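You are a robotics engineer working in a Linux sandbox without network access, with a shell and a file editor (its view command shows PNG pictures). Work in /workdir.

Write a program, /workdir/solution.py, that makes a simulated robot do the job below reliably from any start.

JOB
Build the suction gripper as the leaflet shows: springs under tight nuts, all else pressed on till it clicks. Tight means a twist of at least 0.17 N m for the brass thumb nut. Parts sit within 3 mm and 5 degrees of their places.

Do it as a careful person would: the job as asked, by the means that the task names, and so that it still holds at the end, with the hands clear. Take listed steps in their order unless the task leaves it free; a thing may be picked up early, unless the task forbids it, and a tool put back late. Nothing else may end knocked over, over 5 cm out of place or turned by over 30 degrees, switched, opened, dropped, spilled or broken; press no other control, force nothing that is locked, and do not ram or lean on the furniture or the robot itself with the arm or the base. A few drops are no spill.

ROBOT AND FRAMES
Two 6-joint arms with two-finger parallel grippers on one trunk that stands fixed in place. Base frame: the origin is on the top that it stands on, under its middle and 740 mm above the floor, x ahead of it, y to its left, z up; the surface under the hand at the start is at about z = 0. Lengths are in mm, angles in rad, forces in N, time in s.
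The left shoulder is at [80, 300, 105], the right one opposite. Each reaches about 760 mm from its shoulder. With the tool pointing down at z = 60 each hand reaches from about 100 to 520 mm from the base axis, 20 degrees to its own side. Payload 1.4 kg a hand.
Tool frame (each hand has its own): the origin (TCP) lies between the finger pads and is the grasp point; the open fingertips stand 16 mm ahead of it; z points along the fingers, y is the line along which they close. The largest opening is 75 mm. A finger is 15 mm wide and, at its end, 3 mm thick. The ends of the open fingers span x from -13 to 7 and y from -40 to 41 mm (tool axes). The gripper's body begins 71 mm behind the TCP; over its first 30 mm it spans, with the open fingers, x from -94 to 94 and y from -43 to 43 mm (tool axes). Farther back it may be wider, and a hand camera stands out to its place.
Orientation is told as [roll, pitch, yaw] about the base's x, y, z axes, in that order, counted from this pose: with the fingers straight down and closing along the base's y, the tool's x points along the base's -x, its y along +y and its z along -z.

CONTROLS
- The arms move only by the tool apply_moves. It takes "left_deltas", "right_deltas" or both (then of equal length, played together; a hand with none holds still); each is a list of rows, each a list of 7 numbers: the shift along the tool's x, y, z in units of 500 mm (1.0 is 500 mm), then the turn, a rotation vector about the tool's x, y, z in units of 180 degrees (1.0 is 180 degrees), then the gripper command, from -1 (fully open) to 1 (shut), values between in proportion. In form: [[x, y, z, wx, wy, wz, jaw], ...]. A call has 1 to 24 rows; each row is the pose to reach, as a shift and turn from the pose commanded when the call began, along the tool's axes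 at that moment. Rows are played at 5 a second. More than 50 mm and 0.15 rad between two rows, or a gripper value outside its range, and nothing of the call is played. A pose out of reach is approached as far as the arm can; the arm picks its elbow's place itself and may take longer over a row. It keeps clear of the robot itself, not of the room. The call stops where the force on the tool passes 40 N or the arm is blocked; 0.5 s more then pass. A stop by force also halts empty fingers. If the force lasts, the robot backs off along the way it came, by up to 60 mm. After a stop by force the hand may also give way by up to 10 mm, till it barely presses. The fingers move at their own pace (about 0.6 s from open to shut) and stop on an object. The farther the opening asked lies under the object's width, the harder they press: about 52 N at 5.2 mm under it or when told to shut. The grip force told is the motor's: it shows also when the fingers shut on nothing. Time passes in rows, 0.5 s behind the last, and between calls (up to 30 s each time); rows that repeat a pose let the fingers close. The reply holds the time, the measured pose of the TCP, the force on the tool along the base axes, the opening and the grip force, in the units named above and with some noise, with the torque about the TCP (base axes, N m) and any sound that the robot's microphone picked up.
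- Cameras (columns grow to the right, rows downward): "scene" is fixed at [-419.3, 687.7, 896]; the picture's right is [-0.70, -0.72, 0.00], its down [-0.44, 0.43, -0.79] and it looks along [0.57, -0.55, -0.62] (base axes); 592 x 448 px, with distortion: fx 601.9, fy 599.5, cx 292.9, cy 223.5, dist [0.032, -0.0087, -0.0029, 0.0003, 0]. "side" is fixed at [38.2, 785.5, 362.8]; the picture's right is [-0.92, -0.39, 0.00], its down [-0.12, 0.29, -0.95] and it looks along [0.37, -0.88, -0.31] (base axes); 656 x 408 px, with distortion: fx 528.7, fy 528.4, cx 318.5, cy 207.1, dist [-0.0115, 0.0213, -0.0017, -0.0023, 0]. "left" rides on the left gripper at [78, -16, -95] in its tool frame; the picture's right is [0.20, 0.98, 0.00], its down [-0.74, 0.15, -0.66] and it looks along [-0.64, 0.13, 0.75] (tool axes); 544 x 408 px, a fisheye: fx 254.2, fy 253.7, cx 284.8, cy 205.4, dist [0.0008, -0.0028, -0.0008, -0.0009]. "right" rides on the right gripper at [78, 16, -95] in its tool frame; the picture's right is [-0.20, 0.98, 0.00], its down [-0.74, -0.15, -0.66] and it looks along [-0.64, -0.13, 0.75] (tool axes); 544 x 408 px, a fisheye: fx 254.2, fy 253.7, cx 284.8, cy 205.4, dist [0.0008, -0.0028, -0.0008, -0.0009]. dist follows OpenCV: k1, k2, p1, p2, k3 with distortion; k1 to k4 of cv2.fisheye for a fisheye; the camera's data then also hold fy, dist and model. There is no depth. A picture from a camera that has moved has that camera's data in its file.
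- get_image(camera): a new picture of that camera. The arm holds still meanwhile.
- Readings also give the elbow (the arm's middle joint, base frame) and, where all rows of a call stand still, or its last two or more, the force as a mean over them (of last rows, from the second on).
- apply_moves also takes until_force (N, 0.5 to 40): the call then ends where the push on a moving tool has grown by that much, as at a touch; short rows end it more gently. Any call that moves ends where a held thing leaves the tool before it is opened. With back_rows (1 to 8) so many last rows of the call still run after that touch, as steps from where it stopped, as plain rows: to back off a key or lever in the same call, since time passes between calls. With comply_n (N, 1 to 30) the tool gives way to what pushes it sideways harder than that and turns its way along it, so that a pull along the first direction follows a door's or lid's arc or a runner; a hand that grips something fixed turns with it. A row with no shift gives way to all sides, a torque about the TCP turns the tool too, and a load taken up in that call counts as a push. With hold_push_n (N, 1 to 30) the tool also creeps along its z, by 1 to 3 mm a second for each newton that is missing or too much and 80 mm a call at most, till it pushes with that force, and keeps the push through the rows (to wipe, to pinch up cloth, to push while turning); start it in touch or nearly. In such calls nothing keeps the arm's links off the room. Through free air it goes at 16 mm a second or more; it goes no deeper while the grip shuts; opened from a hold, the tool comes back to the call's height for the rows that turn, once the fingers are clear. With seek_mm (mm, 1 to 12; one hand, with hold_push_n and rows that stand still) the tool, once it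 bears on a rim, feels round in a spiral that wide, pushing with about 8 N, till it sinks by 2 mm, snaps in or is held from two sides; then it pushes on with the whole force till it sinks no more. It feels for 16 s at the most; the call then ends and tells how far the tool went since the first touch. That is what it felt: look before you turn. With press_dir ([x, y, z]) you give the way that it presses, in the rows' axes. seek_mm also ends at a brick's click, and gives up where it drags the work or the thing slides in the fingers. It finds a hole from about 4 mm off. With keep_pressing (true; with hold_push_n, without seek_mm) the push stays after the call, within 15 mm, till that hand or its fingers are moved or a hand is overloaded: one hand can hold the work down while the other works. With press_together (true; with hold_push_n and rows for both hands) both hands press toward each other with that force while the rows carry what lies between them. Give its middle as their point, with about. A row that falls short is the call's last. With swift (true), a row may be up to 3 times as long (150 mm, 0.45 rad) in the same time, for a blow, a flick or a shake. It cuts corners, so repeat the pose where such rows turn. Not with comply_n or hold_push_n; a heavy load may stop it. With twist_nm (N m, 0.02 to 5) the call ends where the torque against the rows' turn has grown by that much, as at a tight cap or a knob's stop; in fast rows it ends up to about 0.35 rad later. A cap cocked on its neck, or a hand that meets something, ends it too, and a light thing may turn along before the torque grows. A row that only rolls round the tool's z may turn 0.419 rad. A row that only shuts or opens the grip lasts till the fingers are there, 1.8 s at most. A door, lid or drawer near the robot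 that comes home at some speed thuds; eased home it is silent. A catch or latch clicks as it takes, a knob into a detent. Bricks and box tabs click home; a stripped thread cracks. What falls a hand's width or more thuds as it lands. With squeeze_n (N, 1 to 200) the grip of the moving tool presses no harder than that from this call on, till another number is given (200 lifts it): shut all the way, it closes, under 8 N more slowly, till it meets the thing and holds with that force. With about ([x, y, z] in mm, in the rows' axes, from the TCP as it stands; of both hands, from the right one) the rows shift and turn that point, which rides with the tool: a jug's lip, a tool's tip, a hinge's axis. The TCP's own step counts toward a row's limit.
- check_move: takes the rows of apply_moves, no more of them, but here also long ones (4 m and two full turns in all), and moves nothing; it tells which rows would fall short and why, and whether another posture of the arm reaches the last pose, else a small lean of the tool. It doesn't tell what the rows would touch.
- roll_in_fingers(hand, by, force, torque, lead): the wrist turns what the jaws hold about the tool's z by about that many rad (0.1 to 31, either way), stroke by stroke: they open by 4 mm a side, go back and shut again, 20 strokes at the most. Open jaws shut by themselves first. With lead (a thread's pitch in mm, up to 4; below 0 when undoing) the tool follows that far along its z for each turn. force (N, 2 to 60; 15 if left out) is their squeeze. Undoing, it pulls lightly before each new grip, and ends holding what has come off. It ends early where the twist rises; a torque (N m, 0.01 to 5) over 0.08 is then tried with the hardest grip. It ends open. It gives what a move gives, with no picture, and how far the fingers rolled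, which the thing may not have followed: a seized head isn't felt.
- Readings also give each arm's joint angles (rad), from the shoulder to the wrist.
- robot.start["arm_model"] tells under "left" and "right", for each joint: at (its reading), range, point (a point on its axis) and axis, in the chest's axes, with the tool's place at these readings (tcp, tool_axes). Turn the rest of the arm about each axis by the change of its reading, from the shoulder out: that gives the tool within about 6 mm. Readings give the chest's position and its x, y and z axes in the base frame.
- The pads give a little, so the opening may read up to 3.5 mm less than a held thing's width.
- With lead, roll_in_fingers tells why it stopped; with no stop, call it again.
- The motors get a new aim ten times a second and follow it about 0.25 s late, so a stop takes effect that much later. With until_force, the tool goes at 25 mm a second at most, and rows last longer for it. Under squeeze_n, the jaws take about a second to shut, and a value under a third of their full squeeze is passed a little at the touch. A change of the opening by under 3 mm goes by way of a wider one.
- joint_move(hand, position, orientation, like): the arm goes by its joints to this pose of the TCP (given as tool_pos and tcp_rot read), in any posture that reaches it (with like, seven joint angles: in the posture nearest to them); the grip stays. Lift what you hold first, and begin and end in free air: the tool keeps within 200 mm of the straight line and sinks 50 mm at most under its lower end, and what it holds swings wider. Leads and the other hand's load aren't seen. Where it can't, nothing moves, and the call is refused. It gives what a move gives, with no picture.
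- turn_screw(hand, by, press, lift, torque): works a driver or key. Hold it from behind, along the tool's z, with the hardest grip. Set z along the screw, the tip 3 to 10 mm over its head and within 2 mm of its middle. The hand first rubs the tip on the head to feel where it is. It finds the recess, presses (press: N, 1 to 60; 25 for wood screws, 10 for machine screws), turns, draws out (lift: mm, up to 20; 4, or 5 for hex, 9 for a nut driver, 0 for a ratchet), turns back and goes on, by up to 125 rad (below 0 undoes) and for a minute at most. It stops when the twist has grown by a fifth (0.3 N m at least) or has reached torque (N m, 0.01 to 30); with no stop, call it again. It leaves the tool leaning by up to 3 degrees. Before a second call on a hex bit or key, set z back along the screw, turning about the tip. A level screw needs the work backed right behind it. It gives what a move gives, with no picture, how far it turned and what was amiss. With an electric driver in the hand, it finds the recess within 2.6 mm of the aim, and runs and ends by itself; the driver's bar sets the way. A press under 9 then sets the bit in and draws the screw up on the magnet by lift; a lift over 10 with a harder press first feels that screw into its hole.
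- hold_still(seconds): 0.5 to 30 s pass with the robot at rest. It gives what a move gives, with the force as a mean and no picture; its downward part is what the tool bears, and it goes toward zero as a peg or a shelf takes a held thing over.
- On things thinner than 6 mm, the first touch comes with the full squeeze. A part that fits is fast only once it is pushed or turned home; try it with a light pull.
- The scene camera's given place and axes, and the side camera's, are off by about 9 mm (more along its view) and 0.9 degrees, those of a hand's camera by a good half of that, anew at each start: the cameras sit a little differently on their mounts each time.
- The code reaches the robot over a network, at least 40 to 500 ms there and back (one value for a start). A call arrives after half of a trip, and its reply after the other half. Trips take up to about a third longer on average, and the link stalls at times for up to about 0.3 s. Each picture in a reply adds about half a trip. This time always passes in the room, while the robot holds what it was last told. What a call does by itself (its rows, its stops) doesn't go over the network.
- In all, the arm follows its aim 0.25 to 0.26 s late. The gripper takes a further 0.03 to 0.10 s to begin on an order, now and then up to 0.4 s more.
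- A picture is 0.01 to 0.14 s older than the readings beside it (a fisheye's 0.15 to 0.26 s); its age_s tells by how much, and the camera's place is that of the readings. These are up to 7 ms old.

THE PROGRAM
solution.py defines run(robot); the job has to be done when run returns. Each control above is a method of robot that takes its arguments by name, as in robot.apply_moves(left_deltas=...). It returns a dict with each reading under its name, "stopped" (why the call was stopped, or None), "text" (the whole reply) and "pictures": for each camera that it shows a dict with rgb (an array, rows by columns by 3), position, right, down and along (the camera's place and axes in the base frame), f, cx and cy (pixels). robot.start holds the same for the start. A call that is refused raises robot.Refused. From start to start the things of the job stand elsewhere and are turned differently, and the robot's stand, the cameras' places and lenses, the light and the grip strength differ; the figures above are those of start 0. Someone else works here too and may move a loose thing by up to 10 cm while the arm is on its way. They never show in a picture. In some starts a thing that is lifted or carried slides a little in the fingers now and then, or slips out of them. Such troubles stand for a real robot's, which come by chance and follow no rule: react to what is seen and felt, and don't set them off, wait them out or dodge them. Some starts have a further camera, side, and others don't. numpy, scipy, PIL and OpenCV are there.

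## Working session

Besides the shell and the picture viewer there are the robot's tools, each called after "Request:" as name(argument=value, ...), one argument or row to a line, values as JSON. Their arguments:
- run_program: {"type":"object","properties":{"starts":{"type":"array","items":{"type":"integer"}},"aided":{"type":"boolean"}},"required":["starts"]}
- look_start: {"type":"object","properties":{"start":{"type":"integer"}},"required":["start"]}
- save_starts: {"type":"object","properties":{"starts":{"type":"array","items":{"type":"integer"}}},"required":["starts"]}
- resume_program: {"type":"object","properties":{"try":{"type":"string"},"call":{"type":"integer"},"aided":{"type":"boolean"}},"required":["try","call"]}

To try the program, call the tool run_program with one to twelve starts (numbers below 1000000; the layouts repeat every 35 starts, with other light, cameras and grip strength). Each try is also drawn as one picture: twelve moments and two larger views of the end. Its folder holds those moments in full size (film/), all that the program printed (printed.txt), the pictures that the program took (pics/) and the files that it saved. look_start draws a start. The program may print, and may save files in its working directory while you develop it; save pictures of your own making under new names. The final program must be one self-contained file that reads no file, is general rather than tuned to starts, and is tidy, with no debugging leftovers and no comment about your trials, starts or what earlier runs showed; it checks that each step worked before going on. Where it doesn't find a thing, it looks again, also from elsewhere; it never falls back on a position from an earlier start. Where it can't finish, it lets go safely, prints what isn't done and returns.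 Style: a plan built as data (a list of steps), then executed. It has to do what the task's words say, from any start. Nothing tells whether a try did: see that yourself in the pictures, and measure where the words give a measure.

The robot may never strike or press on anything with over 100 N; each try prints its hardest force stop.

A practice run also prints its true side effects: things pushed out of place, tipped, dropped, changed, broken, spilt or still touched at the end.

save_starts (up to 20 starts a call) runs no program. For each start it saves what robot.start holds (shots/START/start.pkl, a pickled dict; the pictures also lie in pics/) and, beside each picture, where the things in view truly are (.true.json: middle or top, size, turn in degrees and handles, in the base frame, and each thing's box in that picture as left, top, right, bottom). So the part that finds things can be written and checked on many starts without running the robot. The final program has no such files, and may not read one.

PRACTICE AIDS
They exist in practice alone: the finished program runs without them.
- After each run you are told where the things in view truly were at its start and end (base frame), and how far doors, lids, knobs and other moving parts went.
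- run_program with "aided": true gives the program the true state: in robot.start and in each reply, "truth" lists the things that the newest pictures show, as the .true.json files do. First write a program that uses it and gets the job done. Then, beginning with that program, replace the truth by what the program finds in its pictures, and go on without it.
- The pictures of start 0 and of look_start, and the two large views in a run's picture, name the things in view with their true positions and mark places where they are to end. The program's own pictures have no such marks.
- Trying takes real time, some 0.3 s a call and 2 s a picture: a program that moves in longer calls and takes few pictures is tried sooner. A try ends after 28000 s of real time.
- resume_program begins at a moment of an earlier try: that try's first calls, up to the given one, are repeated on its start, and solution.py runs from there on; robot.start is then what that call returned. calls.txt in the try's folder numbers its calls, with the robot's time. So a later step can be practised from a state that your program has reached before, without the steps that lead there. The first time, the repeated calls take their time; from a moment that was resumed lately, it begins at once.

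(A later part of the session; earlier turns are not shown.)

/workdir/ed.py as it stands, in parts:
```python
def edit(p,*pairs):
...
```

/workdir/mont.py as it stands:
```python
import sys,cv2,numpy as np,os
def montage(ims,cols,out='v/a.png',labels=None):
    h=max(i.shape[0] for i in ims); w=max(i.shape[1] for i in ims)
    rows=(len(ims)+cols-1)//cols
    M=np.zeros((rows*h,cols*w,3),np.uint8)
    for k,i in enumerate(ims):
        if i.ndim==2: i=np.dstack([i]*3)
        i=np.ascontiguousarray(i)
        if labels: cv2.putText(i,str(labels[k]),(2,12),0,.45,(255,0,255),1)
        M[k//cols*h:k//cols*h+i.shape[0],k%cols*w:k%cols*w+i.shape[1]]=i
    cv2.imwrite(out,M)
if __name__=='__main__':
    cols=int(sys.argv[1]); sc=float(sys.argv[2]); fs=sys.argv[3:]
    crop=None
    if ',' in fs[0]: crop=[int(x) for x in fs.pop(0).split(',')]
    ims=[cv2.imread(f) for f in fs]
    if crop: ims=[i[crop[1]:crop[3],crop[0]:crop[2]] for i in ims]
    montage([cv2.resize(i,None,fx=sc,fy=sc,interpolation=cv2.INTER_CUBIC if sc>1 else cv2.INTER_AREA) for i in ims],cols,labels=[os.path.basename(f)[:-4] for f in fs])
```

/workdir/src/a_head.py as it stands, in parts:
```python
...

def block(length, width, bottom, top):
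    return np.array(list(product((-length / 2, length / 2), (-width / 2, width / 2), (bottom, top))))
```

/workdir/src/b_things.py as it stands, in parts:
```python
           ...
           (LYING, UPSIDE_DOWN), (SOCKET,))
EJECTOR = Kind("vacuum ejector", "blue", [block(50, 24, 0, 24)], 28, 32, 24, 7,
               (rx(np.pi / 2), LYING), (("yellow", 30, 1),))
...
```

```bash
cd /workdir; cat src/e_bench.py
```

```text
# ---------------------------------------------------------------- what is on the bench

@dataclass(eq=False)
class Part:
    kind: Kind
    pose: tuple
    seat: tuple = None        # its place on the plate, once it is on
    seen_from: float = 1e3    # distance of the view that gave its pose
    relays: int = 0           # how often it has been set down on the way

    @property
    def middle(self):
        return self.pose[0] + self.pose[1][:, 2] * self.kind.height / 2

    @property
    def upright(self):
        return self.pose[1][2, 2] > 0.9

    @property
    def turnable(self):
        """Whether its turn on the table matters."""
        return self.kind is EJECTOR or abs(self.pose[1][2, 2]) < 0.9

    @property
    def level(self):
        """The height of what it rests on."""
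        return PLATE_TOP if self.middle[2] > PLATE_TOP else 0.0

    def posts(self):
        """Upright cylinders that take it in: x, y, radius, top."""
        p, R = self.pose
        if self.kind is EJECTOR:
            body = [p + R @ (x, 0, 12) for x in (-15, 0, 15)]
            return [(x, y, 15, z + (9 if self.seat else 14)) for x, y, z in body]
        upright = abs(R[2, 2])
        reach = max(self.kind.height / 2 - 0.6 * self.kind.radius, 0)
        top = self.middle[2] + upright * self.kind.height / 2 + np.sqrt(max(1 - upright ** 2, 0)) * self.kind.radius
        return [(*(self.middle + R[:, 2] * z)[:2], self.kind.radius, top)
                for z in ((0,) if upright > 0.95 else (-reach, 0, reach))]


class Bench:
    """The plate, the parts and whatever else the hands must keep clear of."""

    def __init__(self, calibration):
        self.calibration = calibration
        self.parts = []
        self.mirages = []    # places where a part was seen but none was

    def loose(self, kind=None):
        return [part for part in self.parts if part.seat is None and kind in (None, part.kind)]

    def at(self, seat):
        return next((part for part in self.parts if part.seat == seat), None)

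    def missing(self):
        """The kinds of which not all parts are known."""
        return [kind for kind, count in KIT.items() if sum(part.kind is kind for part in self.parts) < count]

    def forget(self, part):
        self.parts = [other for other in self.parts if other is not part]

    def posts(self, skip=None):
        mast = (0, 0, 58, 1000)
        studs = [(*self.calibration.on_plate((*at, 0))[0][:2], 4.5, STUD_TOP) for at in STUDS]
        return np.array([mast] + studs + [post for part in self.parts if part is not skip for post in part.posts()])

    def gaps(self, points, posts):
        """How far each point is from the posts and the plate, whose top counts as a little lower to allow work on it."""
        beside = np.hypot(points[:, :1] - posts[:, 0], points[:, 1:2] - posts[:, 1]) - posts[:, 2]
        local = abs(self.from_plate(points)[:, :2]) - PLATE_HALF
        plate = np.maximum(np.hypot(*np.maximum(local, 0).T) + np.minimum(local.max(1), 0), points[:, 2] - PLATE_TOP + 4)
        return np.minimum(np.maximum(beside, points[:, 2:] - posts[:, 3]).min(1), plate)

    def leaflet_gaps(self, points):
        """The leaflet's board leans back somewhere behind the plate."""
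        x, y, z = self.from_plate(points).T
        return np.maximum(258 + 0.3 * z - x, abs(y) - 340)

    def from_plate(self, points):
        x, y, yaw = self.calibration.x[:3]
        return (points - (x, y, 0)) @ rz(yaw)

    def off_plate(self, part):
        """A sideways shift that keeps a part clear of the plate's edge as it is lifted."""
        local = self.from_plate(part.middle)[:2]
        away = local - np.clip(local, -PLATE_HALF, PLATE_HALF)
        need = np.clip(part.kind.radius + 8 - norm(away), 0, 8)
        return rz(self.calibration.x[2]) @ (*away, 0) * need / (norm(away) + 1e-9)

    def fittings(self):
        """The plate's marks that no part covers yet, the ejector's port among them once it is on."""
        on = [part for part in self.parts if part.seat]
        marks = FITTINGS + [(PORT, (*KEY_AT, EJECTOR_TOP)) for part in on if part.kind is EJECTOR]
        covered = [part.seat for part in on] + [(*part.seat[:2], STUD_TOP - TIP.height) for part in on if part.kind is NUT]
        return [(kind, at) for kind, at in marks if at not in covered] + [
            (part.kind, part.seat) for part in on if part.kind in (CAP, SILENCER, NUT)]

    def screens(self, level):
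        """What can hide a part at a level, or be taken for one: the plate, in tiles, and all that stands on it."""
        on_plate = self.calibration.on_plate
        tile = block(PLATE_HALF[1] / 2, PLATE_HALF[0], PLATE_TOP - 10, PLATE_TOP)
        tiles = [([tile], on_plate((*(PLATE_HALF * at), 0))) for at in product((-0.5, 0.5), (-0.75, -0.25, 0.25, 0.75))]
        return (([(kind.solids, on_plate(at)) for kind, at in FITTINGS] if level else tiles)
                + [([lathe((4, PLATE_TOP), (4, STUD_TOP))], on_plate((*at, 0))) for at in STUDS]
                + [(part.kind.solids, part.pose) for part in self.parts if part.seat])

    def guess_plate(self, view):
        """Tries blue and yellow patches as key and peg. Yields how many fittings agree, and the plate's place."""
        keys, pegs = (view.ground(view.blobs(kind.colour)[0], PLATE_TOP + kind.height) for kind in (KEY, PEG))
        for key, peg in product(keys, pegs):
            if abs(norm(key - peg) - (KEY_AT[1] - PEG_AT[1])) < 14 and norm(key - view.camera[0]) < 430:
                yaw = wrap(np.arctan2(key[1] - peg[1], key[0] - peg[0]) - np.pi / 2)
                trial = deepcopy(self.calibration)
                trial.x[:3] = *(key - rz(yaw) @ (*KEY_AT, 0))[:2], yaw
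                yield len(trial.observe(copy(view), FITTINGS)), trial.x[:3]

    def sightings(self, view, known, level, fallen):
        """Missing parts that a picture seems to show at a level: upright, and also fallen over if asked."""
        rest = view.behind([(part.kind.solids, part.pose) for part in known])
        for kind in self.missing():
            for pixel, half_width in zip(*rest.blobs(kind.colour)):
                for R in (UPRIGHT, *kind.falls) if fallen else (UPRIGHT,):
                    part = Part(kind, resting(kind, level * UP, R))
                    middle = view.ground(pixel, part.middle[2])
                    place, scale = np.r_[middle[:2], level], view.focal[0] / norm(middle - view.camera[0])
                    if scale < 0.6 or not 0.3 < half_width / scale / kind.width < 0.9 or not self.may_hold(place):
                        continue
                    reach = 2 + 0.3 * scale * max(kind.height, kind.radius)
                    part.pose, fit = max((locate(view, Part(kind, resting(kind, place, rz(yaw) @ R)), reach)
                                          for yaw in np.arange(12 if part.turnable else 1) * np.pi / 6),
                                         key=lambda found: found[1].support * (found[1].visible > 0.5))
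                    if fit.visible > 0.5 and fit.support > 0.5 and (level or view.has_table_round(part)):
                        yield part
                        if part.turnable and not part.upright:
                            yield Part(kind, resting(kind, np.r_[part.middle[:2], level], rz(np.pi) @ part.pose[1]))

    def may_hold(self, p):
        """Whether a loose part can rest there."""
        beyond_plate = (abs(self.from_plate(p)[:2]) - PLATE_HALF).max()
        if p[2] > 0:
            return beyond_plate < 0
        under_arm = abs(p[0] - 60) < 45 and abs(abs(p[1]) - 300) < 110
        return self.leaflet_gaps(p[None])[0] > -15 and norm(p[:2]) > 62 and beyond_plate > -12 and not under_arm

    def judge(self, part, views):
        """How well the pictures bear a part out, and how much they count. Takes its pose from them."""
        found = []
        for view in sorted((view for view in views if view.shows(view.pixel(part.middle))),
                           key=lambda view: norm(part.middle - view.camera[0]))[:6]:
            far = norm(part.middle - view.camera[0])
            if far < 440:
                pose, fit = locate(view, part, 2 + 6 * view.focal[0] / far)
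                if fit.visible > 0.5:
                    score = fit.support * (1 + 0.4 * view.marked(part.kind, pose))
                    found.append((score, fit.visible ** 2 * (300 / far) ** 2, far, pose))
        if not found:
            return 0.0, 0.0
        score, weight, far, pose = max(found, key=lambda f: f[0] ** 4 * f[1])
        if score > 0.5 and far < max(1.3 * part.seen_from, 240):
            part.pose, part.seen_from = pose, far
        scores, weights = np.array([f[:2] for f in found]).T
        return (scores @ weights / weights.sum() + score) / 2, weights.sum()

    def update(self, views, fallen=False):
        """Drops the loose parts that are gone from their places and adds those that are missing."""
        clear = {level: [view.behind(self.screens(level)) for view in views] for level in (0.0, PLATE_TOP)}
        for part in self.loose():
            score, weight = self.judge(part, clear[part.level])
            if weight > 0.8 and score < 0.3:
                self.forget(part)
        new = []
        for level in clear if fallen else (0.0,):
            for view in clear[level]:
                for part in self.sightings(view, self.loose(), level, fallen):
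                    if not any(other.kind is part.kind and norm(other.middle - part.middle) < 5
                               and other.pose[1][:, 2] @ part.pose[1][:, 2] > 0.97 for _, other in new):
                        score, weight = self.judge(part, clear[level])
                        doubt = 0.1 / (weight + 0.1) + 0.2 * sum(norm(p - part.middle) < 12 for p in self.mirages)
                        new.append((score - doubt, part))
        for score, part in sorted(new, key=lambda pair: -pair[0]):
            if score > 0.5 and part.kind in self.missing() and all(
                    norm((part.middle - other.middle)[:2]) > 0.45 * (part.kind.width + other.kind.width)
                    for other in self.loose()):
                self.parts.append(part)


def locate(view, part, reach):
    """Fits a resting part's place to a picture, and from close by also its height: its pose and the fit."""
    middle, back = part.middle, invert(view.camera)
    prior = np.array([*((4, 4, 2.5) if view.close else (10, 10, 1e-3)), 0.4 if part.turnable else 1e-4])
    shift = view.search(part.kind, chain(back, part.pose), reach)
    found = middle + prior[:3] * (np.linalg.pinv(slope(view.pixel, middle)[1] * prior[:3]) @ shift)

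    def posed(v):
        return chain((found + v[:3], rz(v[3])), (part.pose[0] - middle, part.pose[1]))

    fit = view.fit(part.kind, lambda v: chain(back, posed(v)), np.zeros(4), prior)
    return posed(fit.values), fit


def fit_grip(view, kind, grip, starts, prior):
    """Fits a held part to a picture, by a shift along the tool's axes and a turn about the pads: grip and fit."""
    def posed(v):
        return chain((PAD + v[:3], ry(v[3])), (grip[0] - PAD, grip[1]))

    fits = [view.fit(kind, lambda v: chain(invert(view.mount), posed(v)), start, prior) for start in starts]
    fit = max(fits, key=lambda fit: fit.support - 0.03 * norm(fit.values / prior))
    return (posed(fit.values) if fit.support > 0.4 and fit.visible > 0.2 else grip), fit
```

```bash
cd /workdir; cat src/f_plan.py src/g_work.py
```

```text
# ---------------------------------------------------------------- choosing grasps

@dataclass(frozen=True)
class Step:
    """One part of the leaflet: what goes where on the plate, over a pin how long, and how it is made fast."""
    kind: Kind
    seat: tuple
    pin: float
    fasten: str

    def __str__(self):
        return f"{self.kind.name} at ({self.seat[0]}, {self.seat[1]}) on the plate"


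@dataclass
class Carry:
    """A way to take a part from where it is to a goal."""
    cost: float
    arm: Arm
    part: Part
    grasp: tuple      # the tool's pose
    width: float
    opening: float
    goal: tuple       # the part's pose
    final: bool


def pinch_pose(kind, p, yaw, lean, forward_by=0.0):
    """The tool's pose that holds a part standing at p."""
    R = attitude(yaw, lean)
    return p + (kind.pinch + 4 * abs(np.sin(lean))) * UP - R @ (forward_by - 1.5, 0, FINGER_END), R


class Planner:
    LEANS = (0.1, 0.0, 0.2, 0.3, -0.15, 0.4, -0.3, 0.5, -0.45, 0.6, 0.7, 0.8)
    SPINS = sorted(np.linspace(-2.2, 2.2, 23), key=abs)
    RELAY_COST = 2.5

    def __init__(self, bench, arms):
        self.bench, self.arms = bench, arms
        self.failed = []    # tool poses that did not work out

    def cost(self, arm, pose, opening, posts, rise):
        """How awkward it is to come straight down to a pose from rise above it."""
        if joint_room(inverse(pose, arm.side)) < -0.15:
            return np.inf
        q = arm.joints(pose, 1)
        room = min(joint_room(q), joint_room(arm.joints(raised(pose, rise), 1)))
        if room < 0.05:
            return np.inf
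        points = hand_points(opening, arm.side) @ pose[1].T + pose[0]
        clear = min(self.bench.gaps(points, posts).min(), body_room(q, arm.side, opening) + 4, points[60:, 2].min())
        if clear < 1.5:
            return np.inf
        tried = sum(norm(p - pose[0]) < 25 and norm(turn_of(R.T @ pose[1])) < 0.3 for p, R in self.failed)
        return (max(10 - clear, 0) ** 2 / 12 + 5 * max(0.15 - room, 0) + 4 * tried
                + max(10 - self.bench.leaflet_gaps(points).min(), 0) / 5
                + max(distance(arm.side, pose[0]) - 420, 0) / 200)

    def holds(self, arm, kind, pose, lean, posts, rise, spare):
        """The best way to hold a standing part, for each of its widths: width -> (cost, yaw, tool pose, opening)."""
        p, R = pose
        ahead, own = heading(arm.side, p), np.arctan2(R[1, 0], R[0, 0])
        if kind is EJECTOR:
            ways = [(wrap(own + k * np.pi / 2 - ahead), 50 if k % 2 else kind.width) for k in range(4)]
        else:
            ways = [(spin, kind.width) for spin in self.SPINS]
        best = {}
        for spin, width in ways:
            for penalty, extra, forward_by in ((0, spare, 0), (0.8, 11, 0), (1.3, 11, 4)):
                penalty += 0.15 * spin ** 2 + 0.5 * (width > kind.width)
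                if penalty < best.get(width, (np.inf,))[0]:
                    tool, opening = pinch_pose(kind, p, ahead + spin, lean, forward_by), min(width + extra, FULL_GAP)
                    cost = penalty + self.cost(arm, tool, opening, posts, rise)
                    if cost < best.get(width, (np.inf,))[0]:
                        best[width] = cost, ahead + spin, tool, opening
        return best

    def carry(self, arm, part, goal, rise, final, limit=np.inf):
        """The best way for an arm to take a standing part to a goal, if one costs less than limit."""
        if max(distance(arm.side, part.pose[0]), distance(arm.side, goal[0])) > 680:
            return None
        posts, best = self.bench.posts(part), None
        for lean in self.LEANS:
            leaning = (10 if final else 5) * (lean - 0.1) ** 2
            if leaning >= limit:
                continue
            puts = self.holds(arm, part.kind, goal, lean, posts, rise, 14)
            takes = puts and self.holds(arm, part.kind, part.pose, lean, posts, part.kind.height, 20)
            for width in puts.keys() & takes.keys():
                (take, yaw, grasp, opening), (put, new_yaw, _, _) = takes[width], puts[width]
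                if leaning + take + put < limit:
                    limit = leaning + take + put
                    best = Carry(limit, arm, part, grasp, width, opening, (goal[0], rz(new_yaw - yaw) @ part.pose[1]), final)
        return best

    def free_spots(self, part, sides, near):
        """Places on the table with room around them that suit the given arms, the best first."""
        spots = np.array(list(product(range(130, 500, 15), range(-480, 481, 15), (0,))), float)
        room = np.minimum(self.bench.gaps(spots, self.bench.posts(part)), self.bench.leaflet_gaps(spots) - 40)
        cost = np.maximum(75 - room, 0) ** 2 + norm(spots - near, axis=1)
        for side in sides:
            far = norm((spots - shoulder(side))[:, :2], axis=1)
            cost += 0.2 * np.maximum(far - 380, 0) ** 2 + np.maximum(240 - far, 0) ** 2
        chosen = []
        for spot in spots[np.argsort(cost)[:150]]:
            if all(norm(spot - other) > 40 for other in chosen):
                chosen.append(spot)
        return chosen[:4]

    def relay(self, arm, part, taker, limit):
        """The best way to set a part down where the taker can pick it up easily."""
        for spot in self.free_spots(part, {arm.side, taker.side}, part.pose[0]):
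            way = self.carry(arm, part, (spot, rz(heading(taker.side, spot))), part.kind.height, False, limit)
            if way:
                return way
        return None

    def choose(self, step, parts):
        """The next carry for a step: straight to its seat or, if that is much harder, by way of the table."""
        seat, best = self.bench.calibration.on_plate(step.seat), None
        for arm, part in product(self.arms, parts):
            best = self.carry(arm, part, seat, step.pin + 14, True, best.cost if best else np.inf) or best
        taker = min(self.arms, key=lambda arm: distance(arm.side, seat[0]))
        for arm, part in product(self.arms, parts):
            extra = self.RELAY_COST * (1 + 3 * part.relays)
            if not best or best.cost > extra:
                way = self.relay(arm, part, taker, best.cost - extra if best else np.inf)
                if way:
                    best, way.cost = way, way.cost + extra
        return best

    def stroke(self, step, nut):
        """The arm and the joint readings for the longest clockwise stroke round a nut on its stud."""
        posts, p, ways = self.bench.posts(nut), nut.pose[0], []
        for arm, lean in product(self.arms, (0.2, 0.1, 0.3)):
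            poses = [pinch_pose(NUT, p, heading(arm.side, p) + spin, lean) for spin in np.linspace(1.8, -1.8, 11)]
            costs = [self.cost(arm, pose, NUT.width + 20, posts, 0) for pose in poses]
            for first, last in product(range(11), repeat=2):
                if last > first + 1:
                    ways.append((last - first - max(costs[first:last + 1]) - abs(lean - 0.2), arm, poses[first:last + 1]))
        worth, arm, poses = max(ways, key=lambda way: way[0])
        if worth == -np.inf:
            raise Trouble("no arm can turn the nut")
        return arm, [arm.joints(pose) for pose in poses]


def leaflet_steps(bench):
    """The leaflet as a list. Of like seats, those far from the parts come first, while there is most choice."""
    def each(kind, places, height, pin, fasten):
        parts = [part.middle for part in bench.loose(kind)]
        steps = [Step(kind, (*at, height), pin, fasten) for at in places]
        return sorted(steps, key=lambda s: -sum(abs(p[1] - bench.calibration.on_plate(s.seat)[0][1]) for p in parts))

    return (each(CAP, PORTS, PLATE_TOP, PORT.height, "press")
            + each(EJECTOR, [KEY_AT], PLATE_TOP, KEY.height, "press")
            + each(SILENCER, [KEY_AT], EJECTOR_TOP, PORT.height, "press")
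            + each(PROBE, [PEG_AT], PLATE_TOP, PEG.height, "press")
            + each(SPRING, STUDS, PLATE_TOP, STUD_TOP - PLATE_TOP, "lower")
            + each(NUT, STUDS, SPRING_TOP, STUD_TOP - SPRING_TOP, "screw")
            + each(CUP, STUDS, STUD_TOP - TIP.height, TIP.height, "press"))


# ---------------------------------------------------------------- the work

class Builder:
    # Places to look from: heading towards the middle of the bench, distance from the arm's base, height.
    SURVEY = ((-0.15, 380, 180), (0.45, 380, 180), (1.0, 380, 180), (1.15, 190, 175), (0.1, 190, 175),
              (-0.95, 190, 175), (-0.7, 380, 180))
    PARKED = (-0.7, 250, 175)
    # Places to look at the plate from: forward and sideways of its middle, height, spin.
    STUDY = ((-10, 30, 160, -1.2), (20, -40, 165, -0.4), (-60, 30, 165, 0), (30, 20, 160, 0.4), (-10, -30, 160, 1.2))

    def __init__(self, robot):
        self.calibration = Calibration({1: read_mount(robot.start, "left"), -1: read_mount(robot.start, "right")})
        self.bench = Bench(self.calibration)
        self.sounds = Counter()
        self.arms = [Arm(robot, side, self.calibration, self.sounds) for side in (1, -1)]
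        self.planner = Planner(self.bench, self.arms)
        self.arm = None       # the one at work
        self.held = None      # the part in its fingers
        self.grip = None      # that part's pose in the tool's frame

    # ------------------------------------------------------------ looking

    def use(self, arm):
        """Parks the arm that is at work, unless it is the one to go on with."""
        if self.arm not in (None, arm):
            self.arm.travel(self.lookout(*self.PARKED))
        self.arm = arm

    def lookout(self, inward, far, height, spin=0.0):
        outward = rz(-self.arm.side * inward)
        return shoulder(self.arm.side) * (1, 1, 0) + outward @ (far, 0, height), outward @ attitude(spin, 0)

    def overlook(self, target, ahead, aside, height, spin):
        """Brings the camera over a place, as far as the arm reaches."""
        side = self.arm.side
        p = target + rz(heading(side, target)) @ (ahead, aside, 0)
        self.arm.travel(self.lookout(-side * heading(side, p), np.clip(distance(side, p), 170, 480), height, spin))

    def take_in(self, view):
        """Places a picture's camera, correcting the calibration by the fittings in view."""
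        view.prepare(self.calibration.mount(view.side))
        view.camera = self.calibration.camera(view)
        screens = [(self.held.kind.solids, chain(self.arm.pose, self.grip))] if self.held else []
        self.calibration.observe(view.behind(screens), self.bench.fittings())
        view.camera = self.calibration.camera(view)
        return view

    def look(self):
        return self.take_in(self.arm.look())

    def survey(self):
        """Finds the cameras' mounts, the plate, the arms' errors and the loose parts."""
        views = []
        for arm in self.arms:
            self.use(arm)
            own = []
            for place in self.SURVEY:
                arm.travel(self.lookout(*place))
                own.append(arm.look())
            self.calibration.set_mount(arm.side, *fit_mount(own, self.calibration.mounts[arm.side]))
            views += own
        self.find_plate(views)
        for view in views:
            self.take_in(view)
        for arm in reversed(self.arms):
            self.use(arm)
            for place in self.STUDY:
                self.overlook(self.calibration.on_plate((0, 0, 0))[0], *place)
                views.append(self.look())
        for view in views:
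            view.camera = self.calibration.camera(view)
        self.bench.update(views)

    def find_plate(self, views):
        for retry, (inward, far, arm) in enumerate(product((0.7, 0.2, 1.0, 0.45), (300, 400), self.arms)):
            guesses = []
            for view in views:
                view.prepare(self.calibration.mount(view.side))
                view.camera = self.calibration.camera(view)
                guesses += self.bench.guess_plate(view)
            agreeing, place = max(guesses, key=lambda guess: guess[0], default=(0, None))
            if agreeing >= 5:
                self.calibration.x[:3] = place
                return
            self.use(arm)
            arm.travel(self.lookout(inward, far, 165))
            views = [arm.look()]
        raise Trouble("the gripper plate was not found")

    def search(self, kind, count, near):
        """Looks round, beginning near a place, until so many loose parts of a kind are known."""
        arms = sorted(self.arms, key=lambda arm: distance(arm.side, near) - 150 * (arm is self.arm))
        rounds = [(arms[0], True)] + [(arm, False) for arm in arms]
        for arm, close in rounds:
            if len(self.bench.loose(kind)) >= count:
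                return
            self.use(arm)
            views = []
            for place in self.STUDY[::2] if close else self.SURVEY:
                self.overlook(near, *place) if close else arm.travel(self.lookout(*place))
                views.append(self.look())
            self.bench.update(views)

    # ------------------------------------------------------------ picking up and setting down

    def pick(self, carry):
        arm, part = carry.arm, carry.part
        self.use(arm)
        planned = part.pose
        arm.opening = carry.opening
        arm.travel(raised(carry.grasp, PROBE.height + 28 - carry.grasp[0][2]))
        self.bench.update([self.look()])
        grasp = chain(part.pose, chain(invert(planned), carry.grasp))
        if part not in self.bench.parts or self.planner.cost(arm, grasp, carry.opening, self.bench.posts(part), 0) == np.inf:
            raise Trouble(f"things round the {part.kind.name} are not as they were seen")
        arm.settle(raised(grasp, part.kind.height - part.kind.pinch + 5), 2.5)
        arm.settle(grasp, 1.8, 10)
        pose, fit = locate(self.look().behind(self.bench.screens()), part, 10)
        if fit.support > 0.45:
            part.pose = pose
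        arm.set_opening(0, 5, squeeze_n=part.kind.squeeze)
        if abs(arm.gap + 1 - carry.width) > 4:
            self.planner.failed.append(grasp)
            raise Trouble(f"the fingers closed to {arm.gap} mm on the {part.kind.name}")
        self.held, self.grip = part, centred(chain(invert(arm.pose), part.pose), part.kind)
        self.check_grip(self.look())
        p, R = arm.pose
        arm.glide((p + 30 * UP + self.bench.off_plate(part), R), 10)

    def check_grip(self, view=None):
        """Checks that the part is still between the fingers, and where."""
        kind = self.held.kind
        if self.arm.gap < 0.6 * kind.width:
            self.bench.parts.remove(self.held)
            self.held = None
            raise Trouble(f"the {kind.name} has slipped out of the fingers")

    def release(self):
        arm = self.arm
        arm.play([arm.q])
        arm.set_opening(min(arm.gap + 15, FULL_GAP))
        self.held = None

    def rise(self):
        self.arm.glide(raised(self.arm.pose, max(STUD_TOP + 45 - self.arm.pose[0][2], 5)), 15)

    def set_down(self, goal):
        arm, part = self.arm, self.held
        arm.travel(self.holding(goal, 25))
        self.check_grip(self.look())
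        arm.glide(self.holding(goal, -2), 8)
        part.pose = chain(arm.pose, self.grip)[0] * (1, 1, 0), goal[1]
        part.relays += 1
        self.release()

    # ------------------------------------------------------------ putting parts on

    def holding(self, goal, height, offset=(0, 0)):
        """The tool's pose that has the held part at some height over a goal."""
        return chain((goal[0] + (*offset, height), goal[1]), invert(self.grip))

    def off(self, goal):
        """Where the held part is, counted from a goal."""
        return chain(self.arm.pose, self.grip)[0] - goal[0]

    def push(self, goal, first, last, wiggle=0.0):
        """Presses the held part down with a growing force, wiggling it to help it over an edge. Returns its height."""
        off = self.off(goal)
        q = self.arm.joints(self.holding(goal, off[2] - 1, off[:2]))
        forces = [wiggle * np.sin(k * np.pi / 3) * rz(self.arm.reply["t"] + 0.26 * k)[:, 0] - force * UP
                  for k, force in enumerate(np.linspace(first, last, 13 if wiggle else 3))]
        self.arm.play([q + self.arm.strain(q, self.grip[0], force) for force in forces + forces[-1:] * 2])
        self.check_grip()
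        return self.off(goal)[2]

    def dab(self, step, goal, fasten):
        """Dabs the held part around the top of its pin until fasten, which goes on from there, succeeds."""
        arm, misses, bias = self.arm, [], np.zeros(2)
        arm.travel(self.holding(goal, step.pin + 16))
        self.check_grip(self.look())
        top = step.pin
        for _ in range(24):
            offset = likeliest_offset(misses)
            arm.follow([arm.joints(self.holding(goal, top + height, offset - bias)) for height in (7, 7, 4, 1.5, -1)])
            landed = self.off(goal)[:2]
            bias += 0.3 * (landed - offset)
            height = self.push(goal, 3, 9, 2.2)
            if fasten(goal, top, height):
                return
            misses.append(landed)
            top = max(step.pin, height)
        raise Trouble(f"the {step.kind.name} did not go over its pin")

    def loose_fits(self):
        """How many of the parts that were pressed on are not clicked home."""
        pressed = sum(part.seat is not None and part.kind not in (SPRING, NUT) for part in self.bench.parts)
        return pressed - self.sounds["snap"] + self.sounds["pop"]

    def press(self, step, goal):
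        """Presses the held part on till it clicks."""
        snaps = self.sounds["snap"]

        def fasten(goal, top, height):
            for sunk, forces in ((1.3, (9, 15)), (2.5, (10, 18, 3.0)), (6.0, (18, 26))):
                if self.sounds["snap"] == snaps and height < top - sunk:
                    height = self.push(goal, *forces)
            return self.sounds["snap"] > snaps

        self.dab(step, goal, fasten)
        self.leave(step, goal)

    def lower(self, step, goal, end=2.0):
        """Slides the held part down its stud, past the shoulder under the stud's tip."""
        def fasten(goal, top, height):
            for sunk in (1.3, 4, 5, 5):
                if top - TIP.height - 3.5 < height < top - sunk:
                    height = self.push(goal, 3, 9, 3.5)
            if height > top - 5:
                return False
            if height < top - TIP.height - 3.5:
                self.arm.glide(self.holding(goal, end, self.off(goal)[:2]), 7)
            return True

        self.dab(step, goal, fasten)
        self.leave(step, goal)

    def leave(self, step, goal):
        self.held.pose, self.held.seat = goal, step.seat
        self.release()

    def screw(self, step, goal):
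        """Turns a nut down, stroke by stroke. The squeeze is such that the fingers slide once it is well tight."""
        nut = self.held
        self.lower(step, goal, THREAD_LENGTH)
        arm, stroke = self.planner.stroke(step, nut)
        self.use(arm)
        arm.opening = NUT.width + 20
        arm.travel(self.calibration.tool(arm.side, stroke[0], 0))
        for count in range(40):
            arm.opening = 0
            arm.follow([arm.q] * 3 + stroke[1:], 3, -2 * UP, swift=True, squeeze_n=32)
            twist = arm.twist
            if twist > 0.26:
                self.release()
                return
            arm.opening = NUT.width + 20
            arm.follow([arm.q] * 2 + stroke[-2::-1], 1, swift=True)
        raise Trouble("the nut did not come tight")

    def inspect(self, part):
        view = self.look()
        pixel, fit = view.spot(part.kind, part.pose, 8)
        return pixel - view.pixel(part.middle), fit.support, fit.visible

    def recover(self, carry):
        """Gets the hand free and clear after trouble."""
        if self.held:
            self.set_down(carry.part.pose)
        else:
            self.release()
        place = self.arm.pose[0]
        self.rise()
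        self.bench.update([self.look()])
        return place

    def do(self, step, count):
        place = self.calibration.on_plate(step.seat)[0]
        for _ in range(5):
            self.search(step.kind, 1, place)
            carry = self.planner.choose(step, self.bench.loose(step.kind))
            if not carry:
                raise Trouble(f"no {step.kind.name} within reach")
            try:
                self.pick(carry)
                if not carry.final:
                    self.set_down(carry.goal)
                    continue
                getattr(self, step.fasten)(step, carry.goal)
                self.rise()
                self.inspect(carry.part)
                return
            except Trouble as trouble:
                self.report(trouble)
                place = self.recover(carry)
        raise Trouble("too many attempts")

    def report(self, trouble):
        print(trouble)


def centred(grip, kind):
    """A part's pose in the tool's frame once the closing fingers have squared it."""
    p, R = grip
    axis = R[:, 2] * (1, 0, 1) / np.hypot(R[0, 2], R[2, 2])
    square = np.array([np.cross((0, 1, 0), axis), (0, 1, 0), axis]).T
    spin = np.arctan2(*(square.T @ R)[1::-1, 0])
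    return p * (1, 0, 1), square @ rz(spin - (wrap(spin, np.pi / 2) if kind is EJECTOR else 0))


def likeliest_offset(misses):
    """Where a hole most likely is, given the offsets at which it was not."""
    grid = np.mgrid[-5:5.1:0.25, -5:5.1:0.25].reshape(2, -1).T
    odds = np.exp(-(grid ** 2).sum(1) / (2 * 1.1 ** 2)) + 0.03 * np.exp(-(grid ** 2).sum(1) / (2 * 2.5 ** 2))
    for miss in misses:
        odds *= 1 - 0.95 * np.exp(-((grid - miss) ** 2).sum(1) / (2 * 0.9 ** 2))
    return grid[cv2.GaussianBlur(odds.reshape(41, 41), (0, 0), 3).argmax()]
```

```bash
cd /workdir; cat mk.sh; echo ----; cat devhead.py; echo ----; cat dev.py; echo ----; cat m1.py; echo ----; cat off.py; echo ---; cat t23.py; echo ---; cat ed.py; head -c 300 devplates.py
```

```text
cat src/*.py devplates.py devhead.py dev.py "$@" > solution.py; python3 -m py_compile solution.py
----
import signal, time, pickle, sys, traceback
np.set_printoptions(precision=2,suppress=True,linewidth=220)
OUT=None
def say(*a):
    global OUT
    if OUT is None: OUT=open('out.txt','w')
    print(*a,file=OUT,flush=True)
class Watchdog(BaseException): pass
def _alarm(*a): raise Watchdog()
def watchdog(n):
    try: signal.signal(signal.SIGALRM,_alarm); signal.alarm(n)
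    except Exception as e: say('no watchdog',e)
_read=Arm.read
def _r(s,r):
    _read(s,r)
    s.extra=[l for l in r['text'].split('\n') if not l.startswith(('t:','left_','right_','chest','left joints','right joints'))]
Arm.read=_r
def show(s,tag=''):
    r=s.reply
    say('  ',tag,s.name[0],r['t'],'p',s.pose[0].round(1),'lag',((s.aim-s.q)*1000).round().astype(int),'F',s.force,'M',r[s.name+'_moment'],'gap',s.gap,r[s.name+'_finger_force'],r['stopped'] or '',s.extra or '')
_play=Arm.play
MOVES=[]
def _p(s,aims,**o):
    _play(s,aims,**o); show(s,sys._getframe(1).f_code.co_name[:6]+str(len(aims))); MOVES.append(dict(side=s.side,aim=s.aim,q=s.q,F=s.force,M=s.reply[s.name+'_moment'],gap=s.gap,fr=s.friction.copy(),t=s.reply['t']))
Arm.play=_p
_regain=Arm.regain
def _rg(s,*a):
    show(s,'before regain'); _regain(s,*a); show(s,'regain')
Arm.regain=_rg
----
VIEWS=[]; TRUTH=[None]; T0=time.time()
def _look(s):
    r=s.robot.get_image(camera=s.name); s.listen(r); v=View(r['pictures'][s.name],s.side,s.q,s.slack,s.gap); v.truth=TRUTH[0]=r.get('truth'); v.n=len(VIEWS)
    if 'heard' in r['text']: say('   IMG',r['text'][-60:])
    f=sys._getframe(1); tag=[]
    for _ in range(4):
        tag.append('%s'%f.f_code.co_name); f=f.f_back
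    tag=[t for t in tag if t not in('look','w')][0]; b=B[0]
    pic=dict(r['pictures'][s.name]); pic['rgb']=cv2.imencode('.png',pic['rgb'])[1]
    VIEWS.append(dict(pic=pic,side=s.side,q=s.q,slack=s.slack,gap=s.gap,truth=v.truth,tag=tag,move=len(MOVES),held=b.held and b.held.kind.name,grip=b.grip,parts=[(p.kind.name,p.pose,p.seat) for p in b.bench.parts]))
    return v
Arm.look=_look
_obs=Calibration.observe
def _o(s,v,f):
    b=s.tool(v.side,v.q,v.slack)[0]; r=_obs(s,v,f)
    if s is B[0].calibration:
        say('look',v.n,VIEWS[v.n]['tag'],len(r),s.tool(v.side,v.q,v.slack)[0]-b); VIEWS[v.n].update(camera=v.camera,mount=s.mount(v.side),plate=s.x[:3].copy())
    return r
Calibration.observe=_o
def true_of(p):
    """estimated world point -> true frame, by way of the plate"""
    return B[0].bench.from_plate(p)+np.r_[PL[0],0] if PL[0] is not None else p
def nearest(kind,p):
    c=[t for t in TRUTH[0] or [] if t['name']==kind.name]
    if c:
        t=min(c,key=lambda t:norm(np.array(t['centre'])-true_of(p))); return 'true-est',np.array(t['centre'])-true_of(p),'tilt',t['tilt'],'yaw',t['yaw']
    return ()
def trace(cls,name,after=None,quiet=False):
    f=getattr(cls,name)
    def w(s,*a,**k):
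        if not quiet: say('>>',name,*[x for x in a if isinstance(x,(Step,int,float,str,Trouble))],'%.0fs cpu %.0f'%(time.time()-T0,time.process_time()))
        r=f(s,*a,**k)
        if after: after(s,r,*a)
        return r
    setattr(cls,name,w)
def _map(s,r,*a):
    say('plate',s.calibration.x[:3],PL[0])
    for sg in(1,-1): o=s.calibration.own(sg); say(sg,o[:6]*57.3,o[6:9],o[20:23])
    TRUTH[0]=ROBOT[0].start.get('truth')
    for p in s.bench.parts: say('  map',p.kind.name,p.pose[0].round(),*nearest(p.kind,p.middle))
    say('COUNT',[len(s.bench.loose(k)) for k in LOOSE])
def _grip(s,r,*a):
    if s.held and a:
        p,R=chain(s.arm.pose,s.grip); say('grip',s.held.kind.name,s.grip[0],'tilt %.1f'%np.degrees(np.arccos(min(1,R[2,2]))),*nearest(s.held.kind,p+R[:,2]*s.held.kind.height/2),r)
def _carry(s,c,*a):
    if c: say('carry',c.arm.name,c.part.kind.name,c.part.pose[0],'cost %.1f lean %.2f'%(c.cost,np.arcsin(-c.grasp[1][2,0])),c.opening,c.goal[0],c.final)
B=[None]; PL=[None]; ROBOT=[None]
trace(Builder,'survey',_map); trace(Builder,'check_grip',_grip,True); trace(Planner,'choose',_carry,True)
trace(Builder,'push',lambda s,r,*a:say('push',a[1:],'from',FROM[0],'off',s.off(a[0])),True)
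trace(Builder,'inspect',lambda s,r,p,*a:say('inspect',p.kind.name,r,*nearest(p.kind,p.middle)),True)
for n in('do','pick','set_down','press','lower','screw','report','recover'): trace(Builder,n)
FROM=[None]; _push=Builder.push
def _pu(s,g,*a):
    FROM[0]=s.off(g); return _push(s,g,*a)
Builder.push=_pu
_init=Builder.__init__
def _i(s,robot):
    B[0]=s; ROBOT[0]=robot; _init(s,robot)
    if robot.start.get('truth'): PL[0]=np.array(devplate(robot.start['truth']))
Builder.__init__=_i
def run(robot):
    watchdog(WATCH)
    try: main(robot)
    except BaseException: say(traceback.format_exc())
    finally: pickle.dump(VIEWS,open('views.pkl','wb')); pickle.dump(MOVES,open('moves.pkl','wb')); say('END %.0fs cpu %.0f'%(time.time()-T0,time.process_time()))
----
WATCH=2400
def main(robot):
    b=Builder(robot); b.survey()
    for step in leaflet_steps(b.bench):
        try: b.do(step,1); say('DONE',step,dict(b.sounds),b.loose_fits())
        except Trouble as e:
            say('FAILED',step,e)
    b.use(None); say([a.friction for a in b.arms])
----
import os,pickle,time,sys
exec(''.join(open('src/'+f).read() for f in sorted(os.listdir('src'))))
import lay,devplates
from mont import montage
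np.set_printoptions(precision=2,suppress=True,linewidth=220)
def load(run,st,nm=6):
    s0=pickle.load(open(f'shots/{st}/start.pkl','rb')); cal=Calibration({1:read_mount(s0,'left'),-1:read_mount(s0,'right')}); V=[]
    for e in pickle.load(open(f'runs/{run}/views.pkl','rb')):
        v=View(e['pic'],e['side'],e['q'],e['slack'],e['gap']); v.tag=e['tag']; v.truth=e['truth']; V.append(v)
    for sg in(1,-1):
        vs=[v for v in V if v.side==sg and v.gap>74][:nm]
        if vs: cal.set_mount(sg,*fit_mount(vs,cal.mounts[sg]))
    cal.x[:2]=devplates.devplate(lay.things(st)); cal.P[:3,:3]=np.diag([.01,.01,1e-8])
    for v in V: v.prepare(cal.mount(v.side)); v.camera=cal.camera(v)
    return cal,V
def crop(v,px,outl=(),half=30,sc=4,img=None):
    o=np.round(px).astype(int)-half; im=cv2.warpAffine(v.rgb[...,::-1] if img is None else img,np.array([[sc,0,-1.*sc*o[0]],[0,sc,-1.*sc*o[1]]]),(2*half*sc,)*2,flags=cv2.INTER_CUBIC)
    if im.ndim==2: im=np.dstack([im]*3)
    for w in outl: cv2.circle(im,tuple(np.round((w-o)*sc).astype(int)),1,(255,0,255),-1)
    return im
def load2(run):
    import glob
    V=[]
    for n,e in enumerate(pickle.load(open(glob.glob(f'runs/{run}*/views.pkl')[0],'rb'))):
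        if 'camera' not in e: continue
        pic=dict(e['pic']); pic['rgb']=cv2.imdecode(pic['rgb'],1)
        v=View(pic,e['side'],e['q'],e['slack'],e['gap']); v.e=e; v.n=n; v.tag=e['tag']; v.truth=e['truth']; v.camera=e['camera']; v.mount=e['mount']; V.append(v)
    return V
class FakeCal:
    def __init__(s,pl): s.x=np.array(pl)
    on_plate=Calibration.on_plate
def mkview(e):
    pic=dict(e['pic']); pic['rgb']=cv2.imdecode(pic['rgb'],1)
    v=View(pic,e['side'],e['q'],e['slack'],e['gap']); v.camera=e['camera']; v.prepare(e['mount']); v.e=e; return v
KN={k.name:k for k in LOOSE}
---
from off import *
D=pickle.load(open('hand.pkl','rb')); ims=[];lab=[]; S={}; t0=time.time()
for d in D:
    k=KN[d['kind']]; g0=g=d['over']['grip']
    if d['tilt']>60: continue
    e=d['shut']; b=Bench(FakeCal(e['plate'])); b.parts=[Part(KN[a],p,s) for a,p,s in e['parts']]
    v=mkview(e); me=chain(chain(v.camera,invert(v.mount)),g)
    v=v.behind(b.screens(0)).up_close()
    g1,f1=fit_grip(v,k,g,[(x,0,0,0) for x in(-6,-3,0,3,6)],(3,.5,3,1e-4))
    v=mkview(d['over']).up_close()
    g2,f2=fit_grip(v,k,g1,[(0,0,z,t) for z,t in product((-3,0,3,6,9,12,15),(0,.3,-.3))],(1.2,.5,4,.15))
    g3=g2
    if abs(f2.values[3])<.09: g3,f3=fit_grip(v,k,g1,[f2.values*(1,1,1,0)],(2,.5,4,1e-4))
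    er=[(x[0]+x[1][:,2]*k.height/2-d['true'])[::2] for x in(g0,g1,g3)]
    S.setdefault(k.name,[]).append(np.r_[er[1],er[2],f2.values[3]*57,f1.support,f2.support])
    if norm(er[2])>2.2 or abs(f2.values[3])>.09 or f2.support<.45:
        o=v.outline(k.solids,chain(invert(v.mount),g3),4)[1]; ims.append(crop(v,o.mean(0),o,50,2)); lab.append('%s %.0f %.2f'%(er[2].round(1),f2.values[3]*57,f2.support))
for k,s in S.items(): print(k[:12].ljust(12),len(s),np.median(s,0),np.std(s,0),np.min(s,0)[-2:])
montage(ims,8,labels=lab); print(time.time()-t0)
---
def edit(p,*pairs):
    s=open(p).read()
    for a,b in zip(pairs[::2],pairs[1::2]):
        if isinstance(a,tuple):
            i=s.index(a[0]); j=s.index(a[1],i) if a[1] else len(s); s=s[:i]+b+s[j:]
        else:
            assert s.count(a)==1,(p,a,s.count(a)); s=s.replace(a,b)
    open(p,'w').write(s)
PLATES={(267, 346): (340, -50), (320, 276): (340, -50), (400, 302): (340, -50), (439, 155): (340, 50), (507, -246): (340, -250), (439, -8): (290, 0), (300, 405): (340, 50), (217, 140): (290, -100), (451, -221): (340, -250), (185, 418): (340, 50), (384, 25): (340, -150), (272, 550): (340, 150), (462,
```

```bash
cd /workdir; sed -i 's/for k in LOOSE/for k in KIT/' off.py dev.py; timeout 500 python3 t23.py
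```

```text
blanking cap 17 [ 0.65 -0.27  0.71 -0.22  0.04  1.    0.97] [0.55 0.63 0.55 0.48 0.98 0.02 0.06] [0.9  0.85]
vacuum eject 8 [-1.29  2.33 -1.62  2.61  0.46  0.85  0.86] [0.54 5.56 0.43 0.86 1.19 0.06 0.08] [0.74 0.69]
silencer     8 [ 0.9  -0.55  0.6   0.04 -0.67  0.95  0.74] [1.03 0.94 0.66 0.54 1.5  0.11 0.12] [0.64 0.55]
box probe    8 [ 1.37 -1.46  1.01 -0.93  0.65  0.85  0.72] [0.5  0.78 0.25 0.52 1.18 0.1  0.06] [0.62 0.66]
spring       32 [0.78 0.15 0.6  0.29 0.03 0.97 0.92] [1.22 0.91 0.89 0.99 2.9  0.18 0.07] [0.   0.73]
brass thumb  31 [ 0.38 -0.19  0.47  0.01 -0.02  0.72  0.88] [1.52 2.47 0.85 1.19 1.68 0.21 0.15] [0.29 0.46]
suction cup  36 [ 1.4  -1.08  1.07 -1.04  1.99  0.83  0.82] [1.01 0.79 0.85 0.85 1.27 0.08 0.13] [0.61 0.55]
18.346996784210205
```

View /workdir/v/a.png

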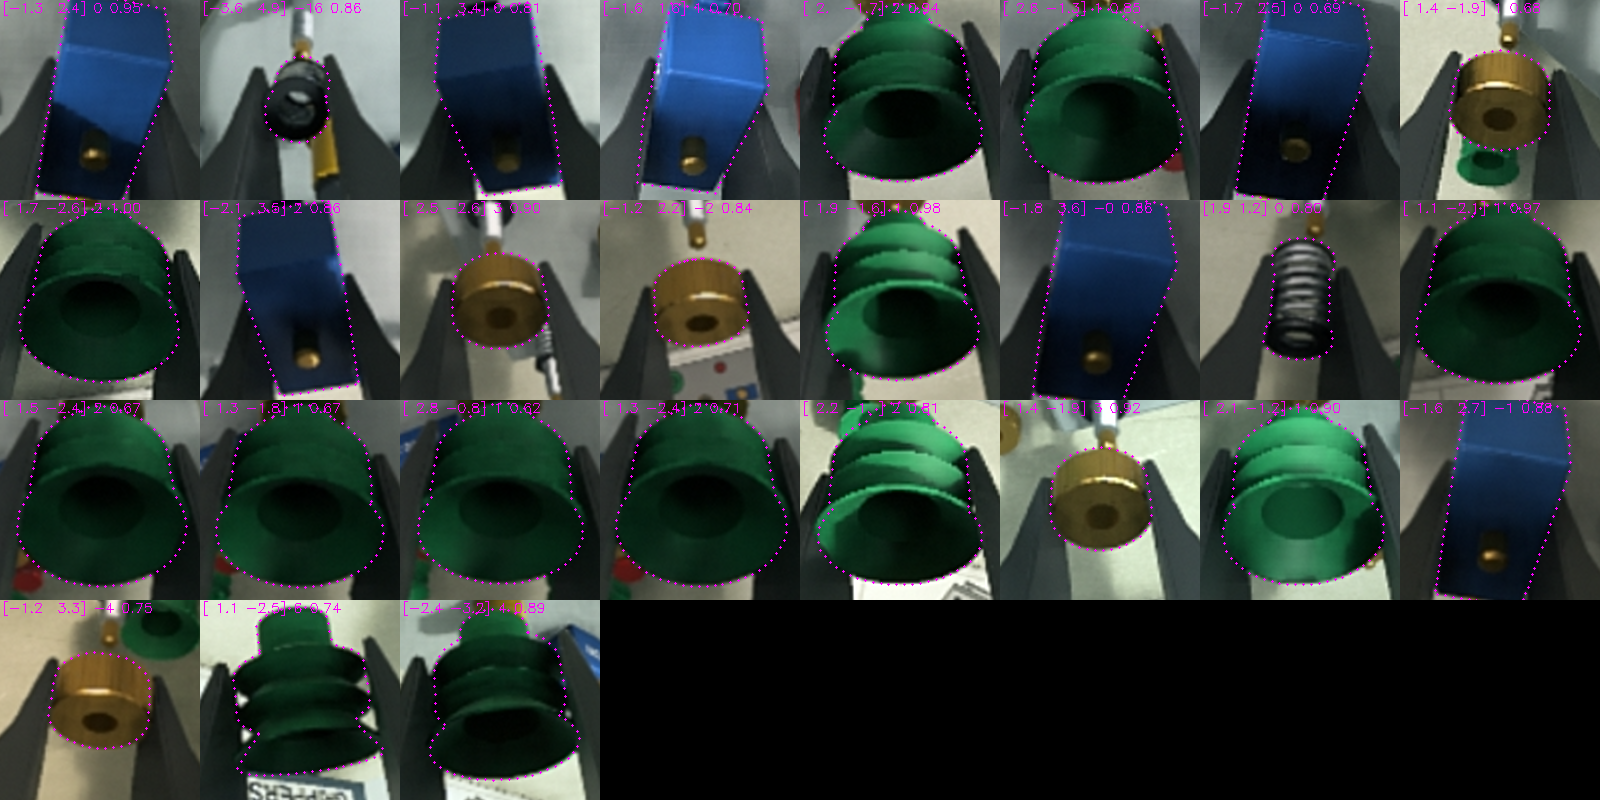

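```bash
cd /workdir; python3 - <<'E'
from ed import edit
edit('src/a_head.py',('def block(',None),'''def block(length, width, bottom, top, bevel=0.0):
    """Corner points of a box."""
    half = np.array([length, width, top - bottom]) / 2 - bevel
    corners = [signs * (half + bevel * axis) for signs in product((-1, 1), repeat=3) for axis in np.eye(3)]
    return np.unique(corners, axis=0) + (0, 0, (bottom + top) / 2)


''')
edit('src/b_things.py','block(50, 24, 0, 24)','block(50, 24, 0, 24, 1)')
E
timeout 500 python3 t23.py; cat t14.py; cat lay.py; for f in t2[0-9].py; do echo "== $f"; head -3 $f | cut -c1-200; done
```

```text
blanking cap 17 [ 0.65 -0.27  0.71 -0.22  0.04  1.    0.97] [0.55 0.63 0.55 0.48 0.98 0.02 0.06] [0.9  0.85]
vacuum eject 8 [-0.08  0.52 -0.1   0.5  -0.73  0.84  0.86] [0.31 5.03 0.34 0.77 0.95 0.07 0.08] [0.78 0.69]
silencer     8 [ 0.9  -0.55  0.6   0.04 -0.67  0.95  0.74] [1.03 0.94 0.66 0.54 1.5  0.11 0.12] [0.64 0.55]
box probe    8 [ 1.37 -1.46  1.01 -0.93  0.65  0.85  0.72] [0.5  0.78 0.25 0.52 1.18 0.1  0.06] [0.62 0.66]
spring       32 [0.78 0.15 0.6  0.29 0.03 0.97 0.92] [1.22 0.91 0.89 0.99 2.9  0.18 0.07] [0.   0.73]
brass thumb  31 [ 0.38 -0.19  0.47  0.01 -0.02  0.72  0.88] [1.52 2.47 0.85 1.19 1.68 0.21 0.15] [0.29 0.46]
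suction cup  36 [ 1.4  -1.08  1.07 -1.04  1.99  0.83  0.82] [1.01 0.79 0.85 0.85 1.27 0.08 0.13] [0.61 0.55]
19.914401292800903
from off import *
K={k.name:k for k in LOOSE}
class Rb: pass
rng=np.random.default_rng(int(sys.argv[1]))
for st in range(int(sys.argv[2]),int(sys.argv[3])):
    r=Rb(); r.start=pickle.load(open(f'shots/{st}/start.pkl','rb')); cal=Calibration({}); cal.x[:2]=devplates.devplate(lay.things(st))
    for s in(1,-1): cal.x[cal.index(s)[3]]=rng.uniform(-.085,.085)
    b=Bench(cal); arms=[Arm(r,s,cal) for s in(1,-1)]; pl=Planner(b,arms)
    b.parts=[Part(K[t['name']],(np.array([*t['centre'][:2],0.]),rz(np.radians(t['yaw'])))) for t in lay.things(st)]
    out=[]; t0=time.time()
    for step in leaflet_steps(b):
        for k in range(3):
            if not b.loose(step.kind): break
            c=pl.choose(step,b.loose(step.kind))
            if not c: out.append('NONE:%s%s'%(step.kind.name,[b.from_plate(p.pose[0]) for p in b.loose(step.kind)])); break
            lean=np.arcsin(-c.grasp[1][2,0])
            out.append('%s%s%.0f'%('' if c.final else '>',c.arm.name[0],lean*10)+('(%.1f %s)'%(c.cost,b.from_plate(c.part.pose[0])[:2]) if c.cost>(2.5 if c.final else 5) else ''))
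            c.part.pose=c.goal; c.part.relays+=1
            if c.final: c.part.seat=step.seat; break
    print(st,'%.0fs'%(time.time()-t0),' '.join(out),flush=True)
import json,glob,pickle,numpy as np,cv2
def things(i):
    out={}
    for f in glob.glob(f'shots/{i}/pics/*.true.json'):
        d=json.load(open(f))
        for t in d['things']:
            out[(t['name'],tuple(t.get('centre',t.get('top',[0]))))]=t
        extra=[k for k in d if k not in('things','time_s')]
        if extra: print(extra)
    return list(out.values())
if __name__=='__main__':
    col={'spring':(0,0,0),'vacuum ejector':(255,0,0),'silencer':(0,140,255),'box probe':(0,220,220),'blanking cap':(0,0,255),'brass thumb nut':(30,90,130),'suction cup':(0,160,0)}
    im=np.full((800,1400,3),255,np.uint8)
    for i in range(35):
        T=things(i)
        P=np.array([t['centre'][:2] for t in T]); D=np.linalg.norm(P[:,None]-P[None],axis=2)+np.eye(len(P))*1e3
        s=pickle.load(open(f'shots/{i}/start.pkl','rb'))
        print(i,len(T),set(t['name'] for t in T)-set(col),'mind',D.min().round(),[t['yaw'] for t in T if 'ejec' in t['name']],max(t['tilt'] for t in T),list(s['pictures']),s['left_tool_pos'],s['pictures']['left']['f'],s['pictures']['left']['cx'],s['pictures']['left']['cy'],s['pictures']['left']['rgb'].shape, s['chest position'])
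        for t in T:
            x,y,z=t['centre']; cv2.circle(im,(int(700-y),int(750-x)),5,col.get(t['name'],(255,0,255)),-1)
    for x in range(0,701,100): cv2.line(im,(0,750-x),(1400,750-x),(200,200,200)); cv2.putText(im,str(x),(0,750-x),0,.5,(0,0,0))
    for y in range(-600,601,100): cv2.line(im,(700-y,0),(700-y,800),(200,200,200)); cv2.putText(im,str(y),(700-y,790),0,.5,(0,0,0))
    cv2.imwrite('v/a.png',im)
== t20.py
from off import *
import re
M=pickle.load(open('runs/012_start0/moves.pkl','rb'))
== t21.py
from off import *
for run,ps in (('024_start1',[(200,655)]),('024_start2',[(112,662)]),('024_start3',[]),('024_start4',[(137,454),(116,534),(89,-391)])):
    V=load2(run); parts=V[24].e['parts']; V=V[:24]
== t22.py
from off import *
import glob
D=[]
== t23.py
from off import *
D=pickle.load(open('hand.pkl','rb')); ims=[];lab=[]; S={}; t0=time.time()
for d in D:
== t24.py
# gather fitting observations with a wide per-view gate
from off import *
import glob
== t25.py
from off import *
D=pickle.load(open('obs.pkl','rb'))
class L: lens=View.lens
== t26.py
from off import *
from scipy.linalg import block_diag
LIN=pickle.load(open('lin.pkl','rb'))
== t27.py
from t26 import *
run([play,lag],'play lag',show=True)
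run([play],'play')
== t28.py
from off import *
from dataclasses import replace
from scipy.optimize import minimize
== t29.py
from off import *
import glob
LIN=pickle.load(open('lin.pkl','rb'))
```

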